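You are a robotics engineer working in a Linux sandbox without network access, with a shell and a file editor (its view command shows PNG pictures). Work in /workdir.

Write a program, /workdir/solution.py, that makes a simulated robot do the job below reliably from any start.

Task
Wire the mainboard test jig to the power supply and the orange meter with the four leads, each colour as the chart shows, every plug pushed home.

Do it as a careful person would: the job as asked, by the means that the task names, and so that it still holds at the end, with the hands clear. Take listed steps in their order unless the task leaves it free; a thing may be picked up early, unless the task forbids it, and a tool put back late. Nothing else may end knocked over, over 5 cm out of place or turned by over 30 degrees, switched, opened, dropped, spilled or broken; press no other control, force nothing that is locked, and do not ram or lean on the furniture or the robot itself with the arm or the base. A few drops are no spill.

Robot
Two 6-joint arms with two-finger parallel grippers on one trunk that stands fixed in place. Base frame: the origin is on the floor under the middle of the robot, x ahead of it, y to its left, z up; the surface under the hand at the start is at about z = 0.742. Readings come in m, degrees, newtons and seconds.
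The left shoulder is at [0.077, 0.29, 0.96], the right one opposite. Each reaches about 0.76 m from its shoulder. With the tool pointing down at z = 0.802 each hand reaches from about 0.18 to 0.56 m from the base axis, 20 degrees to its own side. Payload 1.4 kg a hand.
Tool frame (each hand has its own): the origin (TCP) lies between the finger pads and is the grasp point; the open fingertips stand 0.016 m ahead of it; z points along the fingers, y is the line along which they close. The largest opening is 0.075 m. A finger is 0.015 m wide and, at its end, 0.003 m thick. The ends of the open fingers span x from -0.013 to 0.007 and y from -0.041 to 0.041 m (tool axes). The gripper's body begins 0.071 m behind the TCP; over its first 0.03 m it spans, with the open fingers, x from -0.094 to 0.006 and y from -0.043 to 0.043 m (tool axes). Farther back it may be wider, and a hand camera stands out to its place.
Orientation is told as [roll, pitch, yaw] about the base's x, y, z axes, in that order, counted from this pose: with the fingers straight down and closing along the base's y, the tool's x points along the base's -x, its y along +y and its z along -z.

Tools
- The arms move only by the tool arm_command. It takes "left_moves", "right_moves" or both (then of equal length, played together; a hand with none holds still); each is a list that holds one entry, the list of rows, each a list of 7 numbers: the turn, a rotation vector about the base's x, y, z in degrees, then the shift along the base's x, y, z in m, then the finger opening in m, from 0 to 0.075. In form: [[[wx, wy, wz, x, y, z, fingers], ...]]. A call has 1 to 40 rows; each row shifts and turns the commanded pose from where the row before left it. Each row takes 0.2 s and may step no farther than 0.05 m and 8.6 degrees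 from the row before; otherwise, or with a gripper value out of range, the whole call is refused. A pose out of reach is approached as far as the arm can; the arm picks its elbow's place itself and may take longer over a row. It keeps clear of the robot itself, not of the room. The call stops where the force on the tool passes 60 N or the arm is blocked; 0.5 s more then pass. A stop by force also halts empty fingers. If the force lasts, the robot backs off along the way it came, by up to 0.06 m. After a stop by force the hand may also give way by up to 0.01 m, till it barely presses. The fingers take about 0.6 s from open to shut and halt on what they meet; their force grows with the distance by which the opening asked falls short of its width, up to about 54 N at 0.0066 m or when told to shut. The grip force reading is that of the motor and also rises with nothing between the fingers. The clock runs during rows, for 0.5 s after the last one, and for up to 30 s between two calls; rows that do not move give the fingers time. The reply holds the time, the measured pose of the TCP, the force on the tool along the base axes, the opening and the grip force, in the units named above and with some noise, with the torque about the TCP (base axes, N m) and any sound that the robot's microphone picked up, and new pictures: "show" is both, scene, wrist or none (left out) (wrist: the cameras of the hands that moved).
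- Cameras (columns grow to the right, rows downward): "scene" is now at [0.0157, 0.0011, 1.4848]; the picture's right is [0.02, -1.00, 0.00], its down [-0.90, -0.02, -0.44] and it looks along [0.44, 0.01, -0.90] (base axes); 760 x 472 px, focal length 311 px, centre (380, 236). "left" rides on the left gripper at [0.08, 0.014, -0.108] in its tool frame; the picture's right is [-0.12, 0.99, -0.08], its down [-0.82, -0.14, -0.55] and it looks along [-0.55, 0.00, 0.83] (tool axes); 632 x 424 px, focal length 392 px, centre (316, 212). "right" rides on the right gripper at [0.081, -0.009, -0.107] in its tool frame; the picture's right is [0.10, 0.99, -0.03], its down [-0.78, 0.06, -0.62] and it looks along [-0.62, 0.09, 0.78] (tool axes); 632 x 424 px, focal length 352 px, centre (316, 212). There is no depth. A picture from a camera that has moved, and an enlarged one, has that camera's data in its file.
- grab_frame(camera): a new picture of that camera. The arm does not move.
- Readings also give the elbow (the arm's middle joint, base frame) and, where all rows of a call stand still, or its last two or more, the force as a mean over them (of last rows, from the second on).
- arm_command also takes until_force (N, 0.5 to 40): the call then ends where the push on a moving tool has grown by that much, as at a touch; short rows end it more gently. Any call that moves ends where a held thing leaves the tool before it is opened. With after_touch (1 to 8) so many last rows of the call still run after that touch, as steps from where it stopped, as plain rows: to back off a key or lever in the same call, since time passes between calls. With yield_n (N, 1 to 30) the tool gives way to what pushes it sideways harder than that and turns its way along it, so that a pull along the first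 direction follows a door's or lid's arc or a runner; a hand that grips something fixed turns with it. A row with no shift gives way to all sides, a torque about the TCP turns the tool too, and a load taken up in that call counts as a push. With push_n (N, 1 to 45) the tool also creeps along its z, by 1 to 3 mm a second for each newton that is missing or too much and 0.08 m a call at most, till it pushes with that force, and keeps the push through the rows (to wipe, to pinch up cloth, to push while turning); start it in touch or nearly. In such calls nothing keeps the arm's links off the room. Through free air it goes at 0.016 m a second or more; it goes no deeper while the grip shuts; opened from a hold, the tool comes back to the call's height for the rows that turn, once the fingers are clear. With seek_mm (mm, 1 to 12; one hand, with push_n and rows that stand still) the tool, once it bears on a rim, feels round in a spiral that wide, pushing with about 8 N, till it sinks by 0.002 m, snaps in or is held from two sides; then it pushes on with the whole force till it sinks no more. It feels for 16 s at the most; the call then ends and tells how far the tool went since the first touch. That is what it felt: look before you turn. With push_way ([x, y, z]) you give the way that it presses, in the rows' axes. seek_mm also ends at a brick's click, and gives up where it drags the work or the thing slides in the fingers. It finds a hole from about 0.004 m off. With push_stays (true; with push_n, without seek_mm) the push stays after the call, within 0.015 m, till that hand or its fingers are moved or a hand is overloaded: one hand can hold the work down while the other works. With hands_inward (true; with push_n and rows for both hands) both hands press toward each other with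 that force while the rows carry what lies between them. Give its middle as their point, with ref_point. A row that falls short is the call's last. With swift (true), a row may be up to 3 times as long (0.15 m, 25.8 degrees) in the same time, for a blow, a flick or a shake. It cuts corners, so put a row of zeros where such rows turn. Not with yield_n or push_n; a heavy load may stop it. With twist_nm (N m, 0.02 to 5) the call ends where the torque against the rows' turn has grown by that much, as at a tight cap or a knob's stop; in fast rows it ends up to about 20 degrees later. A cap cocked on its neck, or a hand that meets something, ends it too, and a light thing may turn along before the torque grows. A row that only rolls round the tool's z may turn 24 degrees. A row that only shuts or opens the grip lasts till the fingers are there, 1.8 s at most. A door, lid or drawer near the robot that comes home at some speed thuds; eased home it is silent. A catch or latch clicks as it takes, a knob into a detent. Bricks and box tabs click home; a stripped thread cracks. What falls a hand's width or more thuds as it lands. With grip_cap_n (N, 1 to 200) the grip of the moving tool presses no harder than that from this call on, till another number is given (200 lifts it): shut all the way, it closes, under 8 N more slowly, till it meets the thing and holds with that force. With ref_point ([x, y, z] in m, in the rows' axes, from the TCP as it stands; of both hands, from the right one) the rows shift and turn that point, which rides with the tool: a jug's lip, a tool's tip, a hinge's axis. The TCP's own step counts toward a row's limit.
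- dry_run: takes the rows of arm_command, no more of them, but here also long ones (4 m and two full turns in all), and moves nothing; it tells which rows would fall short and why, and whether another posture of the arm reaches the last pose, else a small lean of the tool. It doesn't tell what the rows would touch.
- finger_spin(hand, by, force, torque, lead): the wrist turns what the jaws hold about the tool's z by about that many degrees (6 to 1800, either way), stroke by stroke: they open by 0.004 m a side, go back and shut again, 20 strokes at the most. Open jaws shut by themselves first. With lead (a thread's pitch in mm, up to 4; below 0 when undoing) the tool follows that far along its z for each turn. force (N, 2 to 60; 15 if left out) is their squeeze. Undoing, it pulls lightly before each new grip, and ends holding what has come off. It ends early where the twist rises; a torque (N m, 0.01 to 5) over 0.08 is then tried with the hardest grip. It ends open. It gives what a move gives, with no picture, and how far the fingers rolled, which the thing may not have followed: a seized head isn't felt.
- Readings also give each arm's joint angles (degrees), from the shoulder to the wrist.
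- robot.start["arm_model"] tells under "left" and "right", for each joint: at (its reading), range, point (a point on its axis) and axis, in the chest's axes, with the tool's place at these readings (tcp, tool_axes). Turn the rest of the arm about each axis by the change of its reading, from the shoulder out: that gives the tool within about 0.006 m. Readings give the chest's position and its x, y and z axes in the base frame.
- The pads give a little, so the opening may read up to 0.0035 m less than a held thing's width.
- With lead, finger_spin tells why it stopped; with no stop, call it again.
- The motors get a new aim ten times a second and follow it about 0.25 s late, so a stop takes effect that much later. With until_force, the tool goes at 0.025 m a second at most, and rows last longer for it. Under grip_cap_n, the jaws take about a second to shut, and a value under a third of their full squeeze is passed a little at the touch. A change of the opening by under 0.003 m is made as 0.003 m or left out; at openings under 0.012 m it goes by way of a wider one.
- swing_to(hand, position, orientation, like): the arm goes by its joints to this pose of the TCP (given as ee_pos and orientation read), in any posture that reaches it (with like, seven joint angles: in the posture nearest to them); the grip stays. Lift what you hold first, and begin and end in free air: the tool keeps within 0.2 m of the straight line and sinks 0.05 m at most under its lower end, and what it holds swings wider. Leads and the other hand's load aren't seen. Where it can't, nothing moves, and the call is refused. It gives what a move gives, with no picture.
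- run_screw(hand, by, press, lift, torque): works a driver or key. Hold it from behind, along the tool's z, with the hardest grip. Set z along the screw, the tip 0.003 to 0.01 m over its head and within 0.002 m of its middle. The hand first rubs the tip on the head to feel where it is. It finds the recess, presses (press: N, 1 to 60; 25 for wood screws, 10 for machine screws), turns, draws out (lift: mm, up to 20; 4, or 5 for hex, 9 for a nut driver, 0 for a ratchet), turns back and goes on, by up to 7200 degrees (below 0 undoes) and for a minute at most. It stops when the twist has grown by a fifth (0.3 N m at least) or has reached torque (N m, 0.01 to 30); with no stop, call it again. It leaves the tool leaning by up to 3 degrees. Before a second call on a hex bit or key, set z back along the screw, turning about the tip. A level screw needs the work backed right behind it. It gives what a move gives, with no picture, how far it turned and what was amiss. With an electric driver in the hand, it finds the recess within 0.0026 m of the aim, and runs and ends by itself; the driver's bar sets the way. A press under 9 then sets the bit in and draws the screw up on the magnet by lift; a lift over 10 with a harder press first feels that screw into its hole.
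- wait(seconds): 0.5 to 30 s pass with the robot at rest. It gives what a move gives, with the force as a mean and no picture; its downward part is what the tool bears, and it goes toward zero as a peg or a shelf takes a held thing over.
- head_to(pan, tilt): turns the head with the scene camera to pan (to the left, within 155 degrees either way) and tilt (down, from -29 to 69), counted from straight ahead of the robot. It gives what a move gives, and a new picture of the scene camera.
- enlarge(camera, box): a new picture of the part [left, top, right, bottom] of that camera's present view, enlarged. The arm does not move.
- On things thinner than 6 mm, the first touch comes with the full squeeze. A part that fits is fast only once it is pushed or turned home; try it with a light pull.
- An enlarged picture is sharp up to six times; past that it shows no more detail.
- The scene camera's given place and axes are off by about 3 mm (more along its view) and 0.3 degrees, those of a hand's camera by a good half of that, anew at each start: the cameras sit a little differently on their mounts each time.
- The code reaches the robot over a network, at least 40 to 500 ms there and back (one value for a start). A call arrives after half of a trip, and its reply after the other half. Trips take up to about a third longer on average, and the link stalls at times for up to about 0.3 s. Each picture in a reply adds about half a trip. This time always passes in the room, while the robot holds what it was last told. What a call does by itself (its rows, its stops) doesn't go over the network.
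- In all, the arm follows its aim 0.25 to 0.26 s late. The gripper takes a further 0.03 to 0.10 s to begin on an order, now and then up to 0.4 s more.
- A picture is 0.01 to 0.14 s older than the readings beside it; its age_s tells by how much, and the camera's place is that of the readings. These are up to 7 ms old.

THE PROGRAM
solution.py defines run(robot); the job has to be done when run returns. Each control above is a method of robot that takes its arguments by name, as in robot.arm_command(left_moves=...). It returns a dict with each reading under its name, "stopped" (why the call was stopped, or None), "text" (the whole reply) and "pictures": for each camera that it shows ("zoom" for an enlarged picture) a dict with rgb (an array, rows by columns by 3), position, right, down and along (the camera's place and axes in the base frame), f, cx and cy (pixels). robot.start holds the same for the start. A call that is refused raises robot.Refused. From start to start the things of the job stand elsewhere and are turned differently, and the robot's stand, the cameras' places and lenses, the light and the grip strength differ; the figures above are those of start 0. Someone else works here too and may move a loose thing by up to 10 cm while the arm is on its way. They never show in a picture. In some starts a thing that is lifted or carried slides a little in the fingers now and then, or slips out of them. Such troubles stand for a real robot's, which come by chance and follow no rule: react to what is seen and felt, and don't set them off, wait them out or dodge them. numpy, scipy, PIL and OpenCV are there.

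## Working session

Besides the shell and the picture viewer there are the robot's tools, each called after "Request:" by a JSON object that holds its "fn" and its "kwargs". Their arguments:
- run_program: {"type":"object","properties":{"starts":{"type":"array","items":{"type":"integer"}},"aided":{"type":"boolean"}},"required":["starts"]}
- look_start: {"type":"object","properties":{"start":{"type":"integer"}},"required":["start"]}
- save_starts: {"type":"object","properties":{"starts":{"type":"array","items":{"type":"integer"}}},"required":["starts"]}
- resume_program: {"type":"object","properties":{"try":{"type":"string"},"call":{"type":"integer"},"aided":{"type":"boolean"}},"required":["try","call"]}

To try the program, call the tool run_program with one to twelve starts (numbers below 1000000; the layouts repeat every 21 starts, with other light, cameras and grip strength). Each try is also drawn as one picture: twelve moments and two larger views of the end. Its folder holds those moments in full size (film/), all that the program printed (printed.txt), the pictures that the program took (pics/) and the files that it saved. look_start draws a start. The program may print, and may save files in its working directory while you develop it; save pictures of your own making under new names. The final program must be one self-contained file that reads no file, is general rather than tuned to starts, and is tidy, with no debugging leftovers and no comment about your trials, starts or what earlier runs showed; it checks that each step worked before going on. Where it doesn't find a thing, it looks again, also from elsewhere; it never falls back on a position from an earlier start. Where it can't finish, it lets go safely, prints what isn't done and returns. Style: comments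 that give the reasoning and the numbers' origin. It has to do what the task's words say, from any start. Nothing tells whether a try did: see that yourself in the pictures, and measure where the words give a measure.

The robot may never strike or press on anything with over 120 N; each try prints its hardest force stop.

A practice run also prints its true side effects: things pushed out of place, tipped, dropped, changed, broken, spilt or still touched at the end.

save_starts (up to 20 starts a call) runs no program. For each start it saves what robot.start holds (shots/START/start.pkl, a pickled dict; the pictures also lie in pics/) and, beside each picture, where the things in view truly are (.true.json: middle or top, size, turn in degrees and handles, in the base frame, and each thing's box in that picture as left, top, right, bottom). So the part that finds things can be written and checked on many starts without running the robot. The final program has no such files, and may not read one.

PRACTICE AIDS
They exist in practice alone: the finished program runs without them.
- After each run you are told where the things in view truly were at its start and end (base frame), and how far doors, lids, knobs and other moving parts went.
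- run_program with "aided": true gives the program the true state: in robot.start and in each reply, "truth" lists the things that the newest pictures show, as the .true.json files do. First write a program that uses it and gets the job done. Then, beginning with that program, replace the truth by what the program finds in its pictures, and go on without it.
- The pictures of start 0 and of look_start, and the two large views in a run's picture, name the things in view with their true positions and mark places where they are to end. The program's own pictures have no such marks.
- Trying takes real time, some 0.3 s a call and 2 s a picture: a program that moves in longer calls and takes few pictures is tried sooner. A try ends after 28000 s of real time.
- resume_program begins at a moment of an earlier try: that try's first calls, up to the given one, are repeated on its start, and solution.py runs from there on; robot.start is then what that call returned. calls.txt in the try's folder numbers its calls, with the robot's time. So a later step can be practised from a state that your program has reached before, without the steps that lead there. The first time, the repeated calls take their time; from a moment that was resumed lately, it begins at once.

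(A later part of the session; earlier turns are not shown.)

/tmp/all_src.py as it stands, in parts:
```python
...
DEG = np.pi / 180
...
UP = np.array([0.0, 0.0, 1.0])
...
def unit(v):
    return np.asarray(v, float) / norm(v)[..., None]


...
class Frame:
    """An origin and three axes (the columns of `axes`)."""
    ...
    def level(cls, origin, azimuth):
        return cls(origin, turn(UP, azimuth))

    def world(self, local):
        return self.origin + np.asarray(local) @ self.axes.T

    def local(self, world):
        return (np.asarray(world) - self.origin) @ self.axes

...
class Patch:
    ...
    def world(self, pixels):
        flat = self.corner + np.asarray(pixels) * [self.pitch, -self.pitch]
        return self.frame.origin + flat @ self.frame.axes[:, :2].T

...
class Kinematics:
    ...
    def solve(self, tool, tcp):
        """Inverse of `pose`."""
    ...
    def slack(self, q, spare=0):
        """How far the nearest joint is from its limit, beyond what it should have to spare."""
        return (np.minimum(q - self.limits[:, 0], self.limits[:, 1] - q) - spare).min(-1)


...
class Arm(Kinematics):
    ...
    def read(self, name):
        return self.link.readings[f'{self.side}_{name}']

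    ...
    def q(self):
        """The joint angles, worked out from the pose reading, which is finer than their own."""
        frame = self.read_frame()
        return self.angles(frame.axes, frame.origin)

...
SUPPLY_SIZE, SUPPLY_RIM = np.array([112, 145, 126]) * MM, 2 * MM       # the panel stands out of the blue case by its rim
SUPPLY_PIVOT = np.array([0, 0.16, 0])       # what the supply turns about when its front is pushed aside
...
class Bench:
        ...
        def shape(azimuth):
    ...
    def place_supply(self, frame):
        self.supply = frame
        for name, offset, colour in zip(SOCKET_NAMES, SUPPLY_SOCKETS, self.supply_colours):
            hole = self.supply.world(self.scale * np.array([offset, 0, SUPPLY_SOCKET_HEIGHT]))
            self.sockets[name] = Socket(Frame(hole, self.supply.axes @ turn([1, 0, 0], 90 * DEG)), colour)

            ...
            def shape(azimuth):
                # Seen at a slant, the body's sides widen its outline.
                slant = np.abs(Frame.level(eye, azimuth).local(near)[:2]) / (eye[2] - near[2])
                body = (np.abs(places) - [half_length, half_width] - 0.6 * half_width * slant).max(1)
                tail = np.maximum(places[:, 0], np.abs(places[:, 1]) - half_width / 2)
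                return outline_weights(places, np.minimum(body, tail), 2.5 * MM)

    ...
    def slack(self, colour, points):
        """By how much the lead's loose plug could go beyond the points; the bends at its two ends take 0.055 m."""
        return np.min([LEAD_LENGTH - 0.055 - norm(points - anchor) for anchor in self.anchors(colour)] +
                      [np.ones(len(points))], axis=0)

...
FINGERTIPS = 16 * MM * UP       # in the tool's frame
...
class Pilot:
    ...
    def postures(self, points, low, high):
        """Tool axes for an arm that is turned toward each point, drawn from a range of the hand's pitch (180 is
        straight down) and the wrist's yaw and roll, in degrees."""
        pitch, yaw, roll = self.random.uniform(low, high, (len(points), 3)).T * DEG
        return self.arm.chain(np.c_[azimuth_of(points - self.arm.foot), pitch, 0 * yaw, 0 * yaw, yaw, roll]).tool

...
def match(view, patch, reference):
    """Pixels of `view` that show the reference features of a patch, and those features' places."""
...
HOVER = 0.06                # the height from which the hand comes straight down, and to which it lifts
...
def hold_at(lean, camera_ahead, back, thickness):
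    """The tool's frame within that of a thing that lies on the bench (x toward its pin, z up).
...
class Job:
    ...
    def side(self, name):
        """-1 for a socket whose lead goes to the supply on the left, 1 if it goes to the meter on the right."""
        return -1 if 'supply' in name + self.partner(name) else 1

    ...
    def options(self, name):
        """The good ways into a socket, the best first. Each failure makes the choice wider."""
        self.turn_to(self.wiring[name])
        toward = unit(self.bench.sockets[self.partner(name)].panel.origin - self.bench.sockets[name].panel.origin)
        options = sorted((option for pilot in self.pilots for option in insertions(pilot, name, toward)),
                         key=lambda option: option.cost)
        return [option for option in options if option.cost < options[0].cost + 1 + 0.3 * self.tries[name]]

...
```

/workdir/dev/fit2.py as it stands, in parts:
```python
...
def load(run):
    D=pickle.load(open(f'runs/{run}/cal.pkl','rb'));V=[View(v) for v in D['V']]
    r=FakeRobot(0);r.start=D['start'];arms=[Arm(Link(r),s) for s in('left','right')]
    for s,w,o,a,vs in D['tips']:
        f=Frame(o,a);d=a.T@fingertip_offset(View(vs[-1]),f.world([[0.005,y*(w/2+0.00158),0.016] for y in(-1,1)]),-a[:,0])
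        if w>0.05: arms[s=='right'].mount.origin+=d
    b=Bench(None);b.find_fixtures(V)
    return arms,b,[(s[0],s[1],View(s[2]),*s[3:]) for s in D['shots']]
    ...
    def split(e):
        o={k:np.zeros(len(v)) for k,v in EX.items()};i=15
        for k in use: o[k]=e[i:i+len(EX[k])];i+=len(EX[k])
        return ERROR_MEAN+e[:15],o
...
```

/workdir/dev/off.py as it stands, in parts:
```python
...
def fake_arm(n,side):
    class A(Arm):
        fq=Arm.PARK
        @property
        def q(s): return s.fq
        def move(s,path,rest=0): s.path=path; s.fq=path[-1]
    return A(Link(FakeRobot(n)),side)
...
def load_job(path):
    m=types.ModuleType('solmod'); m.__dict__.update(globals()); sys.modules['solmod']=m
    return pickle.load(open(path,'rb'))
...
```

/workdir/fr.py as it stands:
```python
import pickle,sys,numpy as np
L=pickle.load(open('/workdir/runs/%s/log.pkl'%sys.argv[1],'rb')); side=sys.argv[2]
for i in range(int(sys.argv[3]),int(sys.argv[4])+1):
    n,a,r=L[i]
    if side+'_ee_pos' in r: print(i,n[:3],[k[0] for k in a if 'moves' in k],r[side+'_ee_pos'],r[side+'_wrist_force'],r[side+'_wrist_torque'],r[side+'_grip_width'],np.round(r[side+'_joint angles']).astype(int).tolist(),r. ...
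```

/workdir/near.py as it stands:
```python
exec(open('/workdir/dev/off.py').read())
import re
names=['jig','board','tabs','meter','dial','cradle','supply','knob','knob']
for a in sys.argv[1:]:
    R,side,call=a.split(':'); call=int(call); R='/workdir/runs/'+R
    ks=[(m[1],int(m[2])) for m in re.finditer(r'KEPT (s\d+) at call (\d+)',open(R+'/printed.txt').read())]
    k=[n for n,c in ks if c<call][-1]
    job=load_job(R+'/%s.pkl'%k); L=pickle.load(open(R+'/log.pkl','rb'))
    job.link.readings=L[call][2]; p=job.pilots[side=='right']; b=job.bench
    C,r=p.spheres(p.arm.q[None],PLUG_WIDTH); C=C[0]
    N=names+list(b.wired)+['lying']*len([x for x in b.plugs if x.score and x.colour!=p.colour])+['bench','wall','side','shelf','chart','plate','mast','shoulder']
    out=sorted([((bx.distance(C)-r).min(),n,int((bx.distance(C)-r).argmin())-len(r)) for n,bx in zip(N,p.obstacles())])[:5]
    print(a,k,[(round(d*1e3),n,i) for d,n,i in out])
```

View /workdir/runs/065_start113/film.png

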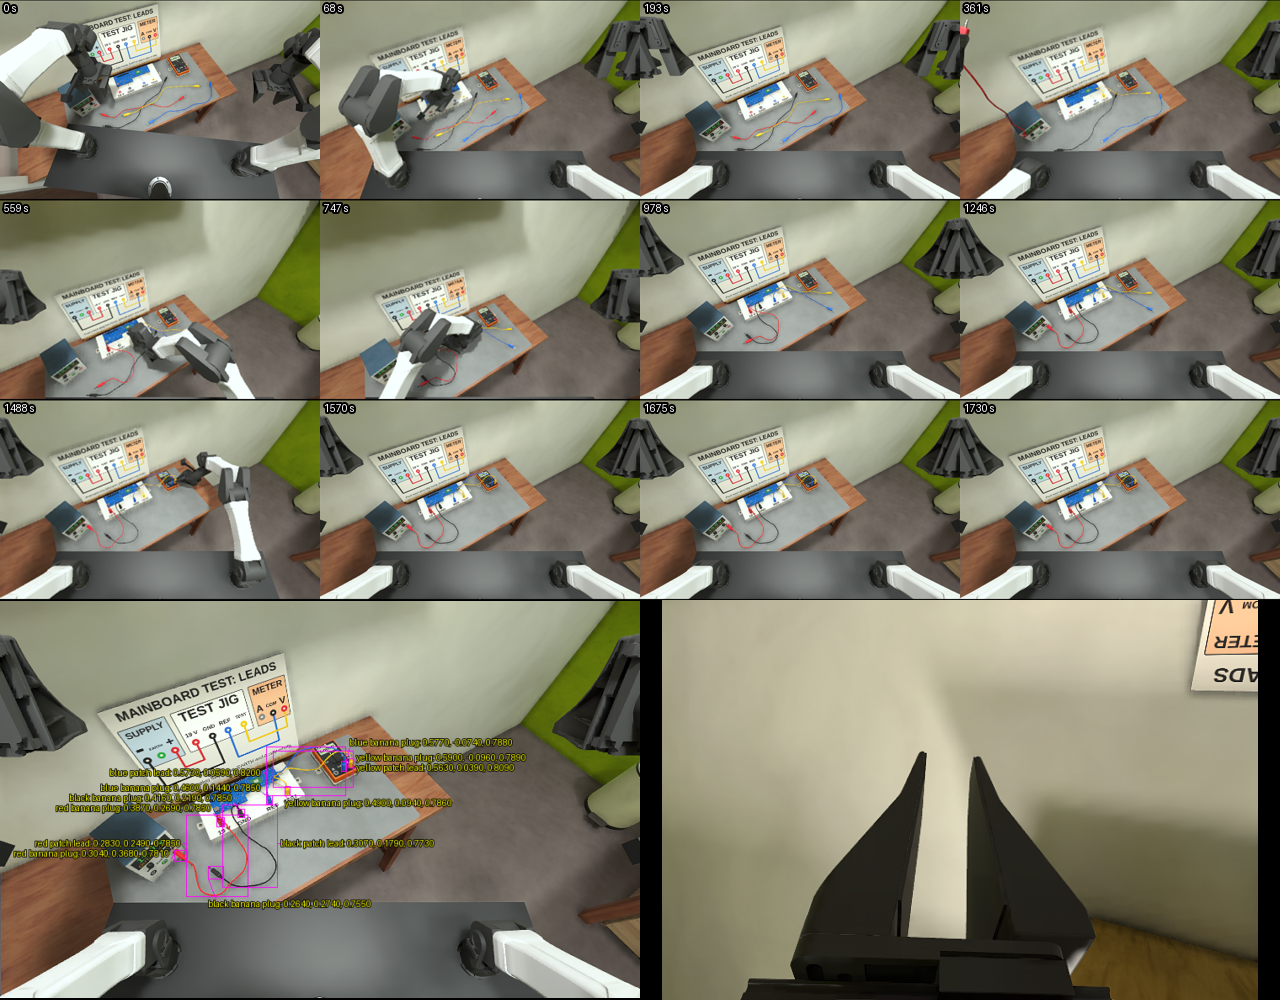

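```bash
cd /workdir && cat > t26.py <<'EOF'
exec(open('dev/off.py').read())
R='runs/065_start113'
L=pickle.load(open(R+'/log.pkl','rb'))
for s,c in (('s5',476),('s18',910)):
    j=load_job(R+'/%s.pkl'%s); j.link.readings=[r for n,a,r in L[:c+1] if 'left_ee_pos' in r][-1]
    b=j.bench; supply=b.supply
    for a in (0,4,7,10,14):
        b.place_supply(supply @ Frame.level(SUPPLY_PIVOT, a*DEG) @ Frame.level(-SUPPLY_PIVOT, 0))
        print(s,a,[[(o.pilot.arm.side[0],round(o.cost,1)) for o in j.options(n)[:3]] for n in ('supply -','supply +') if n not in b.wired])
    b.place_supply(supply)
    w,d,h=b.scale*SUPPLY_SIZE
    p=j.pilots[0]; arm=p.arm
    for y in (0.02,0.035):
      for z in (0.04,0.05,0.06,0.07,0.08,0.09,0.105):
        spots=[b.supply.world([push-w/2,y,z]) for push in (-0.02,0.055)]
        tools=p.postures(np.tile(spots[0], (2000, 1)), [130, -35, -110], [220, 35, 110])
        room = np.where(arm.slack(arm.solve(tools, spots[-1] - tools @ FINGERTIPS)) > 5 * DEG, 1.0, -1)
        for spot in [spots[0] + HOVER * UP, spots[0]]:
            room=np.minimum(room,p.room(arm.solve(tools, spot - tools @ FINGERTIPS), 0))
        k=room.argmax()
        r2=p.room(arm.solve(tools, b.supply.world([-0.008-w/2,y,z]) - tools @ FINGERTIPS), 0)
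        print(y,z,(room>0).sum(),room.max().round(4),np.minimum(room,r2).max().round(4),(tools[k].T@b.supply.axes).round(2).tolist())
EOF
python3 t26.py
```

```text
s5 0 [[], [('l', np.float64(2.7)), ('l', np.float64(3.0)), ('l', np.float64(3.6))]]
s5 4 [[], [('r', np.float64(1.9)), ('l', np.float64(2.1)), ('l', np.float64(2.3))]]
s5 7 [[], [('l', np.float64(1.4)), ('l', np.float64(2.0)), ('l', np.float64(2.0))]]
s5 10 [[('l', np.float64(9.2)), ('l', np.float64(9.8))], [('r', np.float64(0.2)), ('l', np.float64(0.9))]]
s5 14 [[('l', np.float64(3.0)), ('l', np.float64(3.4))], [('r', np.float64(0.3)), ('l', np.float64(0.7))]]
0.02 0.04 188 0.0157 0.0037 [[0.0, -1.0, 0.09], [-0.82, -0.05, -0.56], [0.57, -0.08, -0.82]]
0.02 0.05 232 0.0162 0.0046 [[0.16, -0.96, 0.21], [-0.81, -0.25, -0.53], [0.57, -0.09, -0.82]]
0.02 0.06 246 0.0171 0.0051 [[-0.01, -1.0, -0.04], [-0.83, 0.03, -0.55], [0.55, 0.03, -0.83]]
0.02 0.07 272 0.017 0.005 [[0.02, -0.99, -0.13], [-0.83, 0.06, -0.55], [0.55, 0.12, -0.82]]
0.02 0.08 345 0.0169 0.0049 [[-0.05, -1.0, 0.01], [-0.83, 0.03, -0.55], [0.55, -0.04, -0.83]]
0.02 0.09 518 0.017 0.005 [[0.01, -0.95, -0.32], [-0.85, 0.16, -0.51], [0.53, 0.28, -0.8]]
0.02 0.105 788 0.0169 0.005 [[0.04, -0.95, 0.3], [-0.83, -0.2, -0.52], [0.56, -0.23, -0.8]]
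0.035 0.04 215 0.0166 0.0046 [[0.09, -0.99, 0.12], [-0.82, -0.14, -0.56], [0.57, -0.05, -0.82]]
0.035 0.05 236 0.0156 0.0044 [[0.21, -0.92, 0.34], [-0.82, -0.35, -0.45], [0.53, -0.18, -0.83]]
0.035 0.06 299 0.0169 0.0049 [[-0.03, -1.0, -0.04], [-0.86, 0.04, -0.5], [0.51, 0.02, -0.86]]
0.035 0.07 326 0.0169 0.0051 [[-0.0, -0.99, -0.13], [-0.9, 0.06, -0.42], [0.43, 0.12, -0.9]]
0.035 0.08 410 0.0168 0.0048 [[-0.02, -0.99, -0.15], [-0.89, 0.09, -0.45], [0.46, 0.12, -0.88]]
0.035 0.09 541 0.0169 0.0049 [[-0.0, -0.97, -0.26], [-0.89, 0.12, -0.43], [0.45, 0.23, -0.86]]
0.035 0.105 793 0.017 0.005 [[0.01, -0.99, 0.13], [-0.87, -0.07, -0.49], [0.49, -0.11, -0.86]]
s18 0 [[]]
s18 4 [[('l', np.float64(7.1)), ('l', np.float64(9.0))]]
s18 7 [[('l', np.float64(2.9)), ('l', np.float64(3.8)), ('l', np.float64(6.1))]]
s18 10 [[('l', np.float64(1.9)), ('l', np.float64(2.3)), ('l', np.float64(2.5))]]
s18 14 [[('l', np.float64(0.9)), ('l', np.float64(1.6)), ('l', np.float64(1.7))]]
0.02 0.04 120 0.0154 0.0034 [[0.09, -0.95, 0.28], [-0.84, -0.23, -0.5], [0.54, -0.19, -0.82]]
0.02 0.05 132 0.0166 0.0046 [[0.07, -0.98, 0.17], [-0.84, -0.15, -0.53], [0.54, -0.1, -0.83]]
0.02 0.06 144 0.0161 0.0048 [[0.17, -0.98, 0.14], [-0.84, -0.22, -0.49], [0.51, -0.04, -0.86]]
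0.02 0.07 192 0.017 0.005 [[0.03, -1.0, -0.03], [-0.81, -0.01, -0.59], [0.59, 0.04, -0.81]]
0.02 0.08 269 0.0168 0.005 [[-0.03, -1.0, -0.03], [-0.88, 0.04, -0.47], [0.47, 0.01, -0.88]]
0.02 0.09 441 0.0172 0.0052 [[-0.0, -1.0, -0.0], [-0.82, 0.0, -0.58], [0.58, 0.0, -0.82]]
0.02 0.105 732 0.0169 0.0049 [[0.02, -1.0, -0.03], [-0.85, 0.0, -0.53], [0.53, 0.04, -0.85]]
0.035 0.04 151 0.0153 0.0043 [[0.33, -0.9, 0.3], [-0.77, -0.44, -0.47], [0.55, -0.07, -0.83]]
0.035 0.05 155 0.0153 0.0051 [[0.36, -0.92, 0.16], [-0.72, -0.38, -0.57], [0.59, 0.09, -0.8]]
0.035 0.06 203 0.0169 0.0049 [[-0.04, -1.0, 0.03], [-0.82, 0.02, -0.57], [0.57, -0.05, -0.82]]
0.035 0.07 276 0.017 0.005 [[-0.01, -1.0, 0.08], [-0.86, -0.03, -0.51], [0.51, -0.07, -0.86]]
0.035 0.08 350 0.017 0.005 [[-0.02, -0.98, -0.22], [-0.84, 0.13, -0.53], [0.55, 0.18, -0.82]]
0.035 0.09 480 0.0169 0.005 [[-0.04, -0.99, 0.11], [-0.83, -0.03, -0.55], [0.55, -0.11, -0.83]]
0.035 0.105 770 0.0171 0.0051 [[0.02, -0.94, -0.35], [-0.79, 0.2, -0.58], [0.61, 0.29, -0.74]]
```

```bash
cd /workdir && python3 fr.py 065_start92 left 284 293 | cut -c1-200; python3 near.py 065_start92:left:288; echo; grep -n "no free way" -B8 runs/065_start92/printed.txt | cut -c1-160 | head -20; echo; grep -n "stopped" -B22 runs/065_start112/printed.txt | cut -c1-150 | head -50
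```

```text
286 arm ['l'] [0.3235, 0.2343, 0.8968] [-0.3, -0.7, 0.8] [0.05, 0.04, 0.08] 0.0256 [-6, -12, 0, 142, 27, 45, -59]  
287 arm ['l'] [0.3271, 0.2326, 0.8256] [0.8, 0.5, 1.3] [0.02, 0.07, 0.02] 0.0256 [-6, 2, 0, 150, 5, 44, -60]  
288 arm ['l'] [0.33, 0.2382, 0.8123] [-0.4, -0.2, 1.1] [0.0, 0.02, 0.09] 0.0256 [-5, 5, 0, 151, 1, 47, -56]  the force on the tool passed its limit at 65 
289 arm ['l'] [0.3317, 0.2367, 0.8967] [0.1, 0.4, -1.8] [0.05, -0.05, 0.0] 0.0256 [-5, -10, 0, 140, 26, 46, -58]  
290 arm ['l'] [0.2755, 0.2989, 1.2518] [0.1, 0.2, -2.4] [0.0, -0.01, -0.07] 0.0256 [-1, -28, 0, 73, 74, 89, 0]  
291 hea [] [0.2756, 0.2989, 1.2517] [0.6, 0.3, -3.1] [0.02, -0.03, -0.03] 0.0256 [-1, -28, 0, 73, 74, 89, 0]  
065_start92:left:288 s3 [(2, 'knob', -9), (11, 'supply', -9), (19, 'knob', -9), (32, 'jig', -124), (34, 'lying', -125)]

57-   task jig REF [-0.01 -0.23] 127 covered 0.0 crowd 0 1.0
58-   task jig REF [ 0.4  -0.16] -1 covered 0.0 crowd 8 1.3
59-jig 19 V red [ 0.21 -0.17] ('left', 0.0, array([-0.64,  0.  ,  0.77]))
60-  touch -4 [-0.1  1.2 -0.5] [-8.6, 8.1, 15.7]
61-  grip 0.0106 [ 0.4 -0.4  0.6] [0.0, -0.4, 1.9]
62-  dangle [-0.22 -0.1   0.53] [ 0. -0.  0.] [-0.02  0.01 -0.03] [ 53. -38.  74.  56.  71.   7.] -0.01
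63-  dangle [-0.15 -0.12  0.51] [ 0. -0.  0.] [-0.02  0.02 -0.03] [ 26. -29.  71.  68.  77.  23.] -0.07
64-  dangle [-0.15 -0.12  0.36] [0. 0. 0.] [-0.03  0.01 -0.02] [ 25. -19.  97.  79.  80.  24.] -0.16
65:jig 19 V: no free way was found for the left arm.

42-    press [-0.7  0.  -8.6] 2.5 0 [ 0.2  0.3 -8.8] [-4.  1. -5.]
43-    press [ 0.2  0.3 -8.8] 4 0 [ 0.5  1.2 -7.5] [-8. -0. -1.]
44-    press [-2.2  0.  -8.6] 0 0 [-1.8  0.5 -6.9] [1. 0. 0.]
45-    press [-0.7  0.  -8.6] 2.5 0 [-0.1  0.9 -7.8] [-4.  1. -4.]
46-    press [-0.7 -0.3 -7.2] 2.5 0 [-0.   1.1 -7.7] [-5.  2. -5.]
47-    press [-0.7 -0.3 -5.8] 2.5 0 [ 0.1  0.8 -6.3] [-4.  2. -6.]
48-    press [ 0.1  0.8 -6.3] 4 0 [ 0.6  1.1 -5.3] [-7. -1. -0.]
49-    press [-2.2 -0.3 -5.8] 0 0 [-2.3  0.5 -3.3] [ 1. -0. -1.]
50-    press [-0.7 -0.3 -5.8] 2.5 0 [ 0.   0.4 -4.8] [-4.  1.  2.]
51-    press [-0.7 -0.5 -4.4] 2.5 0 [ 0.2  0.8 -4.5] [-5.  1. -4.]
52-    press [-0.7 -0.6 -3. ] 2.5 0 [ 1.3  0.3 -2.9] [-2.  0. -3.]
53-    press [-0.7 -0.7 -1.6] 2.5 0 [ 1.2  0.3 -2.4] [-2.  1. -2.]
54-    press [-0.7 -0.7 -0.2] 2.5 0 [ 2.7  0.5 -1.2] [-2. -0.  0.]
55-    press [-0.7 -0.9  1.2] 2.5 0 [ 3.1  0.4 -1.2] [-3. -1. -4.]
56-    rolls -8.0 6.0
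57-    press [ 3.1  0.4 -1.2] 5 0 [ 6.8  0.7 -1.8] [-5. -1.  2.]
58-    press [ 6.8  0.4 -1.2] 5.4 0 [10.7  0.6 -2. ] [-7. -1. -1.]
59-    press [10.7  0.4 -1.2] 5.2 0 [12.6  0.9 -1.8] [-11.  -2.  -5.]
60-    press [12.6  0.4 -1.2] 3.7 1.5 [12.9  0.9 -1.7] [-10.  -1.  -4.]
61-    press [12.9  0.4 -1.2] 4.3 2 [13.8  0.7 -2.1] [-11.  -1.  -7.]
62-    press [13.8  0.4 -1.2] 4.5 3.1 [14.6  0.7 -2.5] [-10.  -1.  -3.]
63-    press [14.6  0.4 -1.2] 7.2 2.4 [17.7  0.9 -3.3] [-15.  -0.  -6.]
64:  [192] heard snap stopped None
65-    press [17.7  0.4 -1.2] 5.6 3.9 [19.5  0.8 -2.9] [-17.  -0. -10.]
66-    press [15.2  0.8 -0.6] 1.5 0 [15.2  0.9 -0.5] [-5. -0. -7.]
67-KEPT s2 at call 204 t 0 cpu 52
68-   task jig 19 V [-0.29 -0.11] 85 covered 0.7 crowd 8 3.9
69-   task jig 19 V [ 0.16 -0.08] 268 covered 0.5 crowd 124 6.0
70-   task jig REF [ 0.4  -0.24] 279 covered 0.0 crowd 0 1.0
71-   task jig REF [-0.03 -0.15] 29 covered 0.0 crowd 0 1.0
72-   task jig TEST [ 0.29 -0.07] 276 covered 0.6 crowd 0 3.5
73-   task jig TEST [-0.15 -0.07] 54 covered 0.9 crowd 0 4.6
74-jig REF blue [ 0.4  -0.24] ('right', 0.2, array([-0.64,  0.  ,  0.77]))
75-  touch -4 [-0.6 -1.  -1.4] [-7.3, 17.5, 29.0]
76:  [218] heard None stopped stopped in row 1 (right hand): the force on the tool passed its limit at 60 N (the readings are from after the stop); th
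77:jig REF: stopped in row 1 (right hand): the force on the tool passed its limit at 60 N (the readings are from after the stop); the commanded pose i
--
101-    press [-0.5 -0.  -7.2] 2.5 0 [-0.2 -0.  -8.6] [-4.  4. -3.]
102-    press [-0.5  0.  -5.8] 2.5 0 [-0.3  0.1 -7.6] [-3. -2. -1.]
103-    press [-0.5 -0.  -4.4] 2.5 0 [-0.2  0.1 -5.9] [-3.  2. -3.]
104-    press [-0.5 -0.  -3. ] 2.5 0 [-0.2 -0.1 -5.3] [-4.  4. -4.]
105-    press [-0.5 -0.  -1.6] 2.5 0 [-0.3 -0.4 -2.8] [-3.  4. -3.]
106-    press [-0.5  0.2 -0.2] 2.5 0 [-0.4 -0.3 -1.6] [-3.  0. -3.]
107-    press [-0.5  0.3  1.2] 2.5 0 [ 0.8 -0.5  0.3] [ 0.  1. -0.]
108-    press [-0.5  0.5  2.6] 2.5 0 [ 2.1 -0.2  0.5] [-1.  0.  0.]
109-    press [-0.5  0.5  4. ] 2.5 0 [ 2.8 -0.1  0.9] [-2.  4. -2.]
110-    press [-0.5  0.5  5.4] 2.5 0 [ 2.7 -0.1  1.8] [-3.  1. -4.]
111-    press [-0.5  0.5  6.8] 2.5 0 [ 2.7 -0.2  2. ] [-2.  2. -5.]
112-    rolls -8.0 6.0
113-    press [ 2.7 -0.2  2. ] 5 0 [ 5.4 -0.6  0.5] [-5. -3. -0.]
```

```bash
cd /workdir && grep -n "fell out" -B50 runs/065_start110/printed.txt | cut -c1-130 | head -70; grep -v "^    \|^mount\|^cal\|touch\|dangle" runs/065_start110/printed.txt | grep -A70 -m1 "task supply" | cut -c1-150
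```

```text
150-    press [  0   0 -10] 0 0 [-0.4 -1.3 -9.8] [-2. -0. -2.]
151-    press [  2   0 -10] 0 0 [ 1.2 -0.8 -9.4] [-3. -1. -3.]
152-    press [  4   0 -10] 0 0 [ 1.5  0.1 -8.3] [-4. -0. -2.]
153-    press [  1.5   0.  -10. ] 2.5 0 [ 1.7 -0.3 -8.9] [-1.  0.  1.]
154-    press [  1.5   0.  -10. ] 2.5 0 [ 1.7 -0.3 -8.8] [-2.  0.  1.]
155-    press [ 1.5  0.  -8.6] 2.5 0 [ 2.1 -0.2 -8.6] [-6.  0. -4.]
156-    press [ 1.5  0.  -7.2] 2.5 0 [ 2.2  0.4 -7.6] [-6. -1. -5.]
157-    press [ 1.5 -0.1 -5.8] 2.5 0 [ 2.3 -0.3 -6.5] [-6. -1. -5.]
158-    press [ 1.5  0.  -4.4] 2.5 0 [ 2.4 -0.8 -5.2] [-6. -1. -5.]
159-    press [ 1.5  0.3 -3. ] 2.5 0 [ 2.5 -0.  -3.6] [-6. -1. -5.]
160-    press [ 2.5 -0.  -3.6] 4 0 [ 2.8  1.  -2.2] [-5.  0.  2.]
161-    press [-0.   0.3 -3. ] 0 0 [ 0.7  0.2 -0.3] [ 1. -1. -1.]
162-    press [ 1.5  0.3 -3. ] 2.5 0 [ 2.2  0.3 -1.4] [-5.  1. -1.]
163-    press [ 1.5  0.1 -1.6] 2.5 0 [ 2.3  0.2 -0.8] [-6. -1. -4.]
164-    press [ 1.5  0.1 -0.2] 2.5 0 [ 2.3  0.3 -0.3] [-7. -1. -4.]
165-    press [1.5 0.1 1.2] 2.5 0 [2.4 0.  1.3] [-6. -1. -5.]
166-    press [2.4 0.  1.3] 4 0 [2.8 0.7 2.4] [-6. -0. -1.]
167-    press [-0.   0.1  1.2] 0 0 [0.4 1.3 3.7] [ 1. -0. -0.]
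168-    press [1.5 0.1 1.2] 2.5 0 [2.  1.3 2.9] [-3. -0. -1.]
169-    press [ 1.5 -0.6  2.6] 2.5 0 [2.1 0.1 3.3] [-6. -0. -5.]
170-    press [2.1 0.1 3.3] 4 0 [3.2 1.7 4.3] [-3. -0.  2.]
171-    press [-0.  -0.6  2.6] 0 0 [0.2 0.1 4.1] [1. 1. 2.]
172-    press [ 1.5 -0.6  2.6] 2.5 0 [ 1.9 -0.6  3.4] [-4.  0. -2.]
173-    press [ 1.5 -0.5  4. ] 2.5 0 [ 2.3 -0.6  4.6] [-2. -1. -0.]
174-    press [ 1.5 -0.3  5.4] 2.5 0 [ 2.8 -0.5  5.1] [-3. -1. -2.]
175-    press [ 1.5 -0.3  6.8] 2.5 0 [ 4.1 -0.3  5.9] [-3. -0. -0.]
176-    press [ 1.5 -0.2  8.2] 2.5 0 [ 4.3 -0.7  6.5] [-4. -0. -3.]
177-    press [ 1.5 -0.1  9.6] 2.5 0 [ 4.8 -0.3  6.7] [-7. -1. -9.]
178-    rolls -8.0 6.0
179-    press [ 4.8 -0.3  6.7] 5 0 [ 7.  -0.3  5.5] [-7. -0. -2.]
180-    press [ 7.  -0.3  6.7] 6.2 0 [ 8.7 -0.8  5.4] [-11.  -0.  -4.]
181-    press [ 8.7 -0.3  6.7] 6.2 0.7 [ 9.8 -0.5  5.3] [-17.  -1. -11.]
182-    press [ 9.8 -0.3  6.7] 2.3 5.2 [9.7 0.  5. ] [-16.   0. -10.]
183-    press [ 9.7 -0.3  6.7] 0.5 8.6 [9.6 0.5 4.9] [-14.  -0.  -7.]
184-    press [ 9.6 -0.3  6.7] 2 9.5 [11.3  0.6  3.4] [-14.  -1.  -7.]
185-    press [11.3 -0.3  6.7] 3.9 10 [13.1  0.9  2.7] [-20.  -1.  -9.]
186-    press [13.1 -0.3  6.7] 3.7 12.4 [15.3  0.7  2. ] [-24.  -2. -15.]
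187-    press [15.3 -0.3  6.7] 1 16.9 [16.4  1.1  1.4] [-25.  -1. -14.]
188-    press [16.4 -0.3  6.7] 1.5 20.8 [21.9  2.2 -2.5] [-24.  -1.  -9.]
189-    press [21.9 -0.3  6.7] 0.3 20.9 [21.6  1.6 -0.4] [-31.  -2. -17.]
190-    press [21.6 -0.3  6.7] -0 26.3 [24.7  2.3 -3.7] [-30.  -2. -12.]
191-  [375] heard None stopped stopped in row 6 (right hand): the arm was blocked; the commanded pose is now the measured one
192-Easing off: stopped in row 6 (right hand): the arm was blocked; the commanded pose is now the measured one.
193-    press [12.2  2.3  3.2] 1.5 0 [5.6 2.2 7.3] [ 3. -0.  1.]
194-    rolls -20.0 20.0
195-    press [4.3 1.9 7.9] 5 0 [13.2  2.6  0.4] [-3. -0.  2.]
196-    press [13.2  1.9  7.9] 5 0 [18.1  1.2  3.8] [-4.  0. -1.]
197-    press [18.1  1.9  7.9] 5 0 [22.2  1.3  4.3] [-5. -1. -1.]
198-    press [22.2  1.9  7.9] 5 0 [25.6  3.   5. ] [-7. -1. -2.]
199-    press [23.5  3.   6.2] 1.5 0 [23.9  4.1  5.6] [-3. -1. -3.]
200:jig REF: the plug fell out of the socket.
   task supply - [-0.25 -0.14] 77 covered 0.8 crowd 236 7.3
   task supply + [-0.28 -0.14] 84 covered 0.0 crowd 108 3.0
supply + red [-0.28 -0.14] None
  stage left 5.77 0 [-0.276 -0.144 -0.332 -0.124] 84 44
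  grip 0.0136 [-2.1 -0.4 -0.7] [-1.2, 1.8, 9.0]
supply +: the fingers stayed 13.6 mm apart and did not get the red lead.
KEPT s7 at call 514 t 0 cpu 95
   task supply - [-0.25 -0.14] 75 covered 0.8 crowd 244 7.4
   task supply + [-0.28 -0.15] 80 covered 0.0 crowd 100 3.5
supply + red [-0.28 -0.15] None
  stage left 5.69 0 [-0.276 -0.146 -0.35  -0.118] 80 40
  grip 0.0136 [-1.9  0.6 -0.4] [-0.8, 0.1, 5.3]
supply +: the fingers stayed 13.6 mm apart and did not get the red lead.
KEPT s8 at call 539 t 0 cpu 103
   task supply - [-0.25 -0.14] 72 covered 0.9 crowd 216 7.4
   task supply + [-0.28 -0.15] 77 covered 0.0 crowd 84 3.8
supply + red [-0.28 -0.15] None
  stage left 5.52 0 [-0.276 -0.147 -0.327 -0.11 ] 77 17
  grip 0.0136 [-0.5 -0.3 -0.8] [-1.2, 0.1, 8.6]
supply +: the fingers stayed 13.6 mm apart and did not get the red lead.
KEPT s9 at call 564 t 0 cpu 110
   task supply - [-0.25 -0.15] 71 covered 0.8 crowd 208 7.4
   task supply + [-0.28 -0.15] 73 covered 0.0 crowd 92 4.5
supply + red [-0.28 -0.15] None
  stage left 6.39 0 [-0.276 -0.146 -0.327 -0.116] 73 33
  grip 0.0136 [ 0.   0.  -0.4] [-0.3, 1.2, 4.8]
supply +: the fingers stayed 13.6 mm apart and did not get the red lead.
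KEPT s10 at call 589 t 0 cpu 118
   task supply - [-0.25 -0.15] 71 covered 0.8 crowd 180 7.4
   task supply + [-0.28 -0.15] 72 covered 0.0 crowd 88 4.9
supply + red [-0.28 -0.15] None
  stage left 5.34 0 [-0.276 -0.147 -0.338 -0.117] 72 32
  grip 0.0136 [-0.1  0.2 -0.7] [-2.5, 0.5, 8.2]
supply +: the fingers stayed 13.6 mm apart and did not get the red lead.
KEPT s11 at call 614 t 0 cpu 125
   task supply - [-0.25 -0.15] 68 covered 0.9 crowd 196 7.4
   task supply + [-0.28 -0.15] 72 covered 0.0 crowd 88 5.4
supply + red [-0.28 -0.15] None
  stage left 4.87 0 [-0.277 -0.148 -0.346 -0.124] 72 32
  grip 0.0136 [-3.1 -0.3 -0.3] [-0.3, 0.3, 4.7]
supply +: the fingers stayed 13.6 mm apart and did not get the red lead.
KEPT s12 at call 639 t 0 cpu 133
   task supply - [-0.25 -0.15] 69 covered 0.8 crowd 180 7.4
   task supply + [-0.28 -0.15] 70 covered 0.0 crowd 84 5.8
supply + red [-0.28 -0.15] None
  stage left 5.91 0 [-0.278 -0.152 -0.324 -0.113] 70 30
  grip 0.0136 [ 0.4  0.1 -0.9] [-2.1, 0.9, 7.6]
supply +: the fingers stayed 13.6 mm apart and did not get the red lead.
KEPT s13 at call 664 t 0 cpu 141
   task supply - [-0.25 -0.15] 68 covered 0.8 crowd 184 7.4
   task supply + [-0.28 -0.15] 68 covered 0.0 crowd 84 6.3
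supply + red [-0.28 -0.15] ('left', 0.0, array([-0.64,  0.  ,  0.77]))
  grip 0.0132 [4.3 2.7 1.9] [0.7, -0.3, 5.0]
supply +: the fingers stayed 13.2 mm apart and did not get the red lead.
KEPT s14 at call 689 t 0 cpu 146
   task supply - [-0.25 -0.15] 78 covered 0.8 crowd 152 7.0
supply - black [-0.25 -0.15] None
  stage left 4.92 0.134 [-0.249 -0.152 -0.207 -0.102] 86 18
  grip 0.0011 [-0.3 -0.1 -0.3] [-0.8, 1.7, 6.9]
KEPT s15 at call 727 t 0 cpu 153
   task supply - [-0.2  -0.18] 3 covered 0.0 crowd 0 0.5
supply - black [-0.2  -0.18] None
  stage left 1.69 0 [-0.202 -0.185 -0.029 -0.121] 3 -17
  grip 0.0102 [ 0.4 -0.2 -0.3] [2.2, -0.3, 10.2]
KEPT s16 at call 765 t 0 cpu 160
   task supply - [-0.03 -0.13] 338 covered 0.0 crowd 0 1.0
supply - black [-0.03 -0.13] ('left', 0.0, array([-0.64,  0.  ,  0.77]))
  grip 0.0101 [ 0.4 -0.6  0. ] [-1.5, 0.9, 1.3]
  ring plain 0.54 [-0.5  1.7 19.8] [ 3.4  2.2 19.1]
  ring plain 0.47 [-0.6  2.  -1.1] [-0.6  2.  -1.1]
  [817] heard snap stopped None
```

```bash
cd /workdir && cat t17.py; python3 t17.py runs/065_start* 2>&1 | cut -c1-150 | tail -110
```

```text
import sys,re,numpy as np
rows=[]
for R in sys.argv[1:]:
    cur=None
    for l in open(R+'/printed.txt'):
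        m=re.match(r"((?:jig|supply|meter) .*) (red|black|blue|yellow) \[.*\('(left|right)', .*array\(\[(.*)\]\)",l)
        if m: cur=dict(R=R[-3:],name=m[1],side=m[3],ax=float(m[4].split(',')[0]),P=[],snap=None,pushes=0); rows.append(cur)
        elif cur and l.startswith('    press'): cur['P'].append([float(x) for x in re.findall(r'-?\d+\.?\d*',l)])
        elif cur and 'heard snap' in l and cur['snap'] is None: cur['snap']=len(cur['P'])
        elif cur and l.startswith('    rolls'): cur['pushes']+=1; cur['p0']=len(cur['P']); cur['rolls']=l.split()[1:]
        elif l.startswith('KEPT'): cur=None
S=[];D=[];F=[];L=[];C=[]
for r in rows:
    P=np.array(r['P'])
    if not len(P): continue
    sw=np.flatnonzero(P[:,3]==2.5); s=P[sw[0],5]
    lands=[P[i,5] for i in sw[:-1] if P[i-1,3]==0 and P[i+1,3]==2.5]; s=lands[0]
    S.append(s); L.append(len(lands)); 
    if len(lands)>1: C.append((r['R'],r['name'][-3:],r['snap'] is not None,np.round(np.array(lands)-s,1)[1:].tolist()))
    if r['snap'] is not None and r['snap']<len(P):
        if 'supply' in r['name']:
            Q=P[r['p0']:r['snap']+1]; print(r['R'],r['name'][-1],r['side'][0],r['ax'],r['rolls'],'s%.0f'%s,r['pushes'],' '.join('%.0f'%x for x in Q[:,5]-s),'F %.0f D %.0f'%tuple(Q[-1,3:5]))
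        else: D.append(P[r['snap']+1,5]-lands[-1]); F.append(P[r['snap'],3])
pc=lambda x:np.percentile(x,[0,2,10,50,90,98,100]).round(1)
print('surface',pc(S),np.sort(S)[:8],np.sort(S)[-5:]);print('depth',pc(D),'F',pc(F),'lands',np.bincount(L),'pushes',np.bincount([r['pushes'] for r in rows])); print(C)
import collections
B=collections.defaultdict(list)
for r in rows:
    P=np.array(r['P'])
    if r['snap'] is not None and r['snap']<len(P): B[r['R']].append(('S' if 'supply' in r['name'] else '')+'%.0f'%P[r['snap'],3])
for k in B: print(k,' '.join(B[k]))
105 + r 0.96 ['-20.0', '20.0'] s4 1 9 12 12 14 14 15 16 18 F 8 D 8
105 - r 0.96 ['-24.0', '16.0'] s4 1 10 12 13 14 15 16 17 F 6 D 5
106 - l -0.64 ['-20.0', '20.0'] s2 1 6 9 12 14 F 5 D 4
106 + l -0.64 ['-30.0', '10.0'] s2 1 5 8 10 13 F 6 D 5
108 - l -0.64 ['-20.0', '20.0'] s5 1 8 10 12 14 F 6 D 4
108 + l -0.64 ['-30.0', '10.0'] s6 1 6 10 13 15 F 5 D 4
109 - r -0.64 ['-20.0', '20.0'] s3 1 5 8 10 11 12 14 F 7 D 6
109 + r -0.64 ['-20.0', '20.0'] s4 1 4 8 9 10 12 14 F 7 D 6
110 - l -0.64 ['-20.0', '20.0'] s3 1 4 5 8 9 10 10 10 11 13 14 F 15 D 14
110 + l -0.64 ['-20.0', '20.0'] s3 1 3 6 8 9 10 11 13 14 F 9 D 9
111 + l -0.64 ['-30.0', '10.0'] s2 1 5 8 11 14 F 5 D 4
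111 - l -0.64 ['-20.0', '20.0'] s2 1 5 7 8 10 14 F 6 D 5
112 + r -0.64 ['-20.0', '20.0'] s6 2 11 11 12 12 13 17 F 14 D 2
112 - r -0.64 ['-14.0', '26.0'] s4 2 20 20 21 22 22 25 27 F 14 D 2
113 + r -0.77 ['-4.0', '6.0'] s3 2 21 22 22 22 23 24 25 27 F 23 D 2
114 - r -0.64 ['-10.0', '28.0'] s3 1 9 12 15 F 5 D 4
114 + r -0.77 ['-20.0', '20.0'] s4 1 10 13 16 16 18 F 6 D 6
t87 + l -0.64 ['-30.0', '10.0'] s3 1 6 9 12 14 F 5 D 4
t87 - l -0.64 ['-20.0', '20.0'] s2 1 10 15 F 5 D 4
t89 + l -0.64 ['-20.0', '20.0'] s4 2 6 8 8 9 10 13 F 9 D 7
t89 - l -0.64 ['-20.0', '20.0'] s3 2 4 7 9 12 14 F 6 D 5
t92 + r -0.64 ['-20.0', '20.0'] s3 1 6 9 11 12 14 F 6 D 5
surface [-2.4 -2.  -1.4  0.2  3.6  5.6  7.5] [-2.4 -2.1 -2.  -1.9 -1.8 -1.6 -1.6 -1.5] [4.5 5.4 5.6 5.9 7.5]
depth [11.3 12.4 12.9 14.2 15.2 15.6 15.8] F [ 5.   5.   5.   8.6 17.2 21.1 22.5] lands [ 0 41 22 11 13  5  3  0  0  0  1  0  0  0  0  0  0  1] pushes
[('105', 'y -', False, [0.3, 0.1, 0.2]), ('105', 'y -', True, [-0.2]), ('105', 'COM', True, [0.2, 0.5, 0.4, 0.6, 0.0]), ('105', 'r V', True, [-0.2, 0.
105 11 9 10 14 S8 S6 11 12
106 5 5 6 5 S5 S6 6 22
108 14 8 8 10 S6 S5 7 7
109 17 17 19 21 S7 S7 14 21
110 9 7 11 7 S15 15 13 S9
111 5 9 5 5 S5 S6 5 5
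112 6 18 8 13 S14 S14 10 12
113 8 17 11 21 S23 8 18
114 6 14 7 10 S5 S6 11 10
t87 5 5 6 6 S5 S5 6 6
t89 5 6 6 5 S9 S6 6 5
t92 9 8 17 12 S6 9 10
```

```bash
cd /workdir && cat > t27.py <<'EOF'
import sys,re,glob,numpy as np
def parse(pat):
    rows=[]
    for R in sorted(glob.glob(pat)):
        cur=None
        for l in open(R+'/printed.txt'):
            m=re.match(r"((?:jig|supply|meter) .*) (red|black|blue|yellow) \[.*\('(left|right)', .*array\(\[(.*)\]\)",l)
            if m: cur=dict(R=R.split('start')[1],name=m[1],side=m[3],ax=float(m[4].split(',')[0]),P=[],snap=None,pushes=0); rows.append(cur)
            elif cur and l.startswith('    press'): cur['P'].append([float(x) for x in re.findall(r'-?\d+\.?\d*',l)])
            elif cur and 'heard snap' in l and cur['snap'] is None: cur['snap']=len(cur['P'])
            elif cur and l.startswith('    rolls'): cur['pushes']+=1; cur['p0']=len(cur['P']); cur['rolls']=l.split()[1:]
            elif l.startswith('KEPT'):
                if cur: cur['s']=l.split()[1]
                cur=None
    return [r for r in rows if r['P']]
pc=lambda x:np.percentile(x,[10,50,90,100]).round(1)
if __name__=='__main__':
  for run in sys.argv[1:]:
    rows=parse('runs/%s_start*'%run)
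    for dev in ('jig','supply','meter'):
        rs=[r for r in rows if dev in r['name']]
        lands=[sum(p[0]==-4 and p[3]==0 for p in r['P']) for r in rs]
        ok=[r for r in rs if r['snap'] is not None and 'p0' in r and r['snap']>=r['p0']]
        Q=[np.array(r['P'])[r['p0']:r['snap']+1] for r in ok]
        print(run,dev,len(rs),'ok',len(ok),'lands',np.bincount(lands),'presses',pc([len(r['P']) for r in rs]),'steps',pc([len(q) for q in Q]),'ax',pc([-q[:,8].min() for q in Q]),'lat',pc([np.abs(q[:,10]).max() for q in Q]),'dz',pc([q[0,7]-q[:,7].min() for q in Q]))
        print('    ',[(r['R'],r['s'],n) for r,n in zip(rs,lands) if n>=4])
EOF
python3 t27.py 063 065
```

```text
063 jig 48 ok 48 lands [ 0 47  0  1] presses [17. 20. 25. 57.] steps [ 3.  7.  9. 12.] ax [ 4.7 13.  19.  26. ] lat [ 3.  6. 11. 14.] dz [0.  0.2 1.9 2.4]
     []
063 supply 26 ok 23 lands [ 0 23  0  1  0  1  0  0  1] presses [ 18.5  22.   52.5 154. ] steps [2.2 5.  7.8 9. ] ax [ 4. 10. 15. 18.] lat [ 3.2  9.  13.  22. ] dz [0.  0.  0.4 1.6]
     [('89', 's6', 8), ('94', 's5', 5)]
063 meter 29 ok 23 lands [ 0 23  3  2  0  0  0  1] presses [ 19.   22.   46.6 138. ] steps [ 4.  6.  8. 10.] ax [ 5.4 11.  17.6 23. ] lat [ 3.2  6.   8.8 13. ] dz [0.1 0.4 2.  2.2]
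     [('88', 's10', 7)]
065 jig 49 ok 48 lands [ 0 46  2  1] presses [20.8 26.  31.4 76. ] steps [ 3.   7.5 11.  13. ] ax [ 3.  13.5 22.  27. ] lat [ 3.  6.  9. 12.] dz [0.  0.8 2.7 5.9]
     []
065 supply 24 ok 22 lands [ 0 17  5  2] presses [ 21.   28.   46.7 111. ] steps [ 4.  5.  8. 10.] ax [ 1.   8.  14.7 19. ] lat [ 3.  7. 14. 19.] dz [0. 0. 3. 7.]
     []
065 meter 24 ok 24 lands [ 0 23  1] presses [27. 35. 40. 59.] steps [ 3.3  7.5 10.7 12. ] ax [ 2.3 14.  22.7 25. ] lat [ 4.3  6.   9.4 12. ] dz [0.  1.4 5.5 6.2]
     []
```

```bash
cd /workdir && cat src/b_kin.py | sed -n 1,105p; cat > t28.py <<'EOF'
from t27 import *
exec(open('dev/off.py').read())
arm=fake_arm(0,'right')
for dev in ('jig','meter'):
    E=[]
    for r in parse('runs/063_start*')+parse('runs/053_start*'):
        if dev in r['name'] and r['snap'] is not None and 'p0' in r and r['snap']>=r['p0']:
            lean=np.arccos(abs(r['ax'])); h=hold_at(lean,r['ax']>0,0.001,0.012); tip=h.local([0.0305,0,0]); s=h.axes@unit(arm.hand+tip); st=np.array([s[0],0,-s[2]])
            q=np.array(r['P'])[r['p0']:r['snap']+1]
            if q.shape[1]<11: continue
            E.append(((-q[:,8:11])@st-q[:,3]*st[0]).max())
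            if len(E)<4: print(r['ax'],st)
    print(dev,np.percentile(E,[0,10,50,75,90,98,100]).round(1))
EOF
python3 t28.py
```

```text
# ---------------------------------------------------------------- the arm's kinematics

# What separates the true arm from its readings: the usual size of each part, and by how much it may differ.
ERROR_MEAN, ERROR_SPREAD = np.transpose(
    3 * [(0, 0.01)] + 3 * [(0, 0.05)] +     # the joints' zeros; the wrist's are the robot's stated "2 to 6 degrees"
    3 * [(0, 0.005)] + 2 * [(0, 0.012)] +   # shift and tilt of the arm's foot against the scene camera
    [(0.001, 0.0005), (0.0005, 0.001), (0.007, 0.003), (0.014, 0.005)] +    # give of joints 2 to 5, in rad per N m
    3 * [(0, 0.002)] +                      # shift of the hand on the wrist
    6 * [(0, 0.012)])                       # drift: a turn and a shift of the tool that are the same in all postures

Chain = namedtuple('Chain', 'joints axes tool tcp')


class Kinematics:
    """A yaw joint, three pitch joints, a wrist yaw and a roll; all angles are 0 with the arm straight up.

    The sizes and limits are taken from the robot's arm model. Every method takes stacks of poses."""

    def __init__(self, start, side):
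        model = start['arm_model'][side]
        used = [0, 1, 3, 4, 5, 6]                   # the model's third joint is a rigid placeholder
        chest = Frame(start['chest position'], np.transpose(start['chest axes']))
        points = chest.world(model['point'])[used]
        tool = Frame(chest.world(model['tcp']), chest.axes @ np.transpose(model['tool_axes']))
        self.hand = -np.array([tool.local(points[5])[0], 0, tool.local(points[4])[2]])
        self.foot = np.r_[points[0, :2], points[1, 2]]
        self.shoulder = norm(points[1] - self.foot)
        links = np.diff([*points[1:4], tool.world(-self.hand)], axis=0)
        self.lengths = norm(links)
        pitches = np.arctan2(links @ unit(points[1] - self.foot), links[:, 2])
        offsets = np.diff(pitches, prepend=0) - np.radians(model['at'])[used][1:4]
        self.limits = np.radians(model['range'])[used]
        self.limits[1:4] += wrapped(offsets)[:, None]
        self.limits[4] -= 90 * DEG                  # the wrist yaw reads 90 degrees when straight
        self.limits[0] = [-100 * DEG, 100 * DEG]    # the work lies in front of the robot
        self.limits[2, 0] = 18 * DEG                # keep off the singular, fully stretched elbow
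        self.error = ERROR_MEAN.copy()

    def chain(self, q):
        """The arm as the motors read it."""
        q = np.asarray(q, float)
        out = heading(q[..., 0])
        across = np.cross(UP, out)
        pitches = np.cumsum(q[..., 1:4], -1)
        joints = [self.foot + 0 * out, self.foot + self.shoulder * out]
        for i, length in enumerate(self.lengths):
            pitch = pitches[..., i, None]
            joints.append(joints[-1] + length * (np.sin(pitch) * out + np.cos(pitch) * UP))
        wrist = turn(UP, q[..., 0]) @ turn([0, 1, 0], pitches[..., 2])
        tool = wrist @ turn([1, 0, 0], q[..., 4]) @ turn(UP, q[..., 5])
        axes = [UP + 0 * out, across, across, across, wrist[..., 0], tool[..., 2]]
        return Chain(np.stack(joints + joints[-1:], -2), np.stack(axes, -2), tool, joints[-1] + tool @ self.hand)

    def angles(self, tool, tcp):
        """Inverse of `chain`. A pose out of reach gives a straight elbow, which is beyond its limit."""
        wrist = tcp - tool @ self.hand - self.foot
        yaw = azimuth_of(wrist)
        out = heading(yaw)
        pitch = np.arctan2((tool[..., 2] * out).sum(-1), tool[..., 2, 2])
        r = (wrist * out).sum(-1) - self.shoulder - self.lengths[2] * np.sin(pitch)
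        h = wrist[..., 2] - self.lengths[2] * np.cos(pitch)
        upper, fore = self.lengths[:2]
        elbow = np.arccos(np.clip((r * r + h * h - upper ** 2 - fore ** 2) / (2 * upper * fore), -1, 1))
        lift = np.arctan2(r, h) - np.arctan2(fore * np.sin(elbow), upper + fore * np.cos(elbow))
        rest = np.swapaxes(turn(UP, yaw) @ turn([0, 1, 0], pitch), -1, -2) @ tool
        return np.stack([yaw, lift, elbow, wrapped(pitch - lift - elbow),
                         np.arctan2(-rest[..., 1, 2], rest[..., 2, 2]),
                         np.arctan2(-rest[..., 0, 1], rest[..., 0, 0])], -1)

    def deviation(self, q, error):
        """True joint angles less the read ones. The masses are rough: the fitted give absorbs their scale."""
        joints, axes, tool, tcp = self.chain(q)
        masses = [(1.2, joints[..., 1:3, :].mean(-2)), (1.0, joints[..., 2:4, :].mean(-2)),
                  (0.45, joints[..., 3:5, :].mean(-2)), (1.1, tcp + tool @ [-0.035, 0, -0.105])]
        motions = np.concatenate([axes, np.cross(axes, tcp[..., None, :] - joints)], -1)
        drift = apply(np.linalg.inv(motions @ np.swapaxes(motions, -1, -2) + 1e-6 * np.eye(6)), motions @ error[18:])
        # Near full stretch the drift would take ever larger angles; the cameras show that it fades at 0.14 rad.
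        deviation = error[:6] + drift / np.maximum(np.abs(drift).max(-1, keepdims=True) / 0.14, 1)
        for j in range(1, 5):
            moment = sum(9.8 * mass * np.cross(UP, centre - joints[..., j, :]) for mass, centre in masses[j - 1:])
            deviation[..., j] += error[10 + j] * (moment * axes[..., j, :]).sum(-1)
        return deviation

    def pose(self, q, error=None):
        """The true tool axes and TCP at the read angles q."""
        error = self.error if error is None else error
        _, _, tool, tcp = self.chain(q + self.deviation(q, error))
        tilt = turn([error[9], error[10], 0])
        return tilt @ tool, self.foot + error[6:9] + (tcp + tool @ error[15:18] - self.foot) @ tilt.T

    def solve(self, tool, tcp):
        """Inverse of `pose`."""
        tilt = turn([self.error[9], self.error[10], 0])
        shape = np.broadcast_shapes(np.shape(tool)[:-2], np.shape(tcp)[:-1])
        q = true = self.angles(np.broadcast_to(tilt.T @ tool, shape + (3, 3)),
                               self.foot + (tcp - tool @ self.error[15:18] - self.foot - self.error[6:9]) @ tilt)
        for _ in range(5):
            q = true - self.deviation(q, self.error)
        return q

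    def slack(self, q, spare=0):
        """How far the nearest joint is from its limit, beyond what it should have to spare."""
        return (np.minimum(q - self.limits[:, 0], self.limits[:, 1] - q) - spare).min(-1)


0.87 [0.7587 0.     0.6514]
0.87 [0.7587 0.     0.6514]
0.87 [0.7587 0.     0.6514]
jig [-6.7 -1.5  5.7  7.7 12.1 15.4 19.3]
0.87 [0.7587 0.     0.6514]
0.87 [0.7587 0.     0.6514]
0.87 [0.7587 0.     0.6514]
meter [-8.4 -2.8  5.9  9.5 12.8 14.4 17. ]
```

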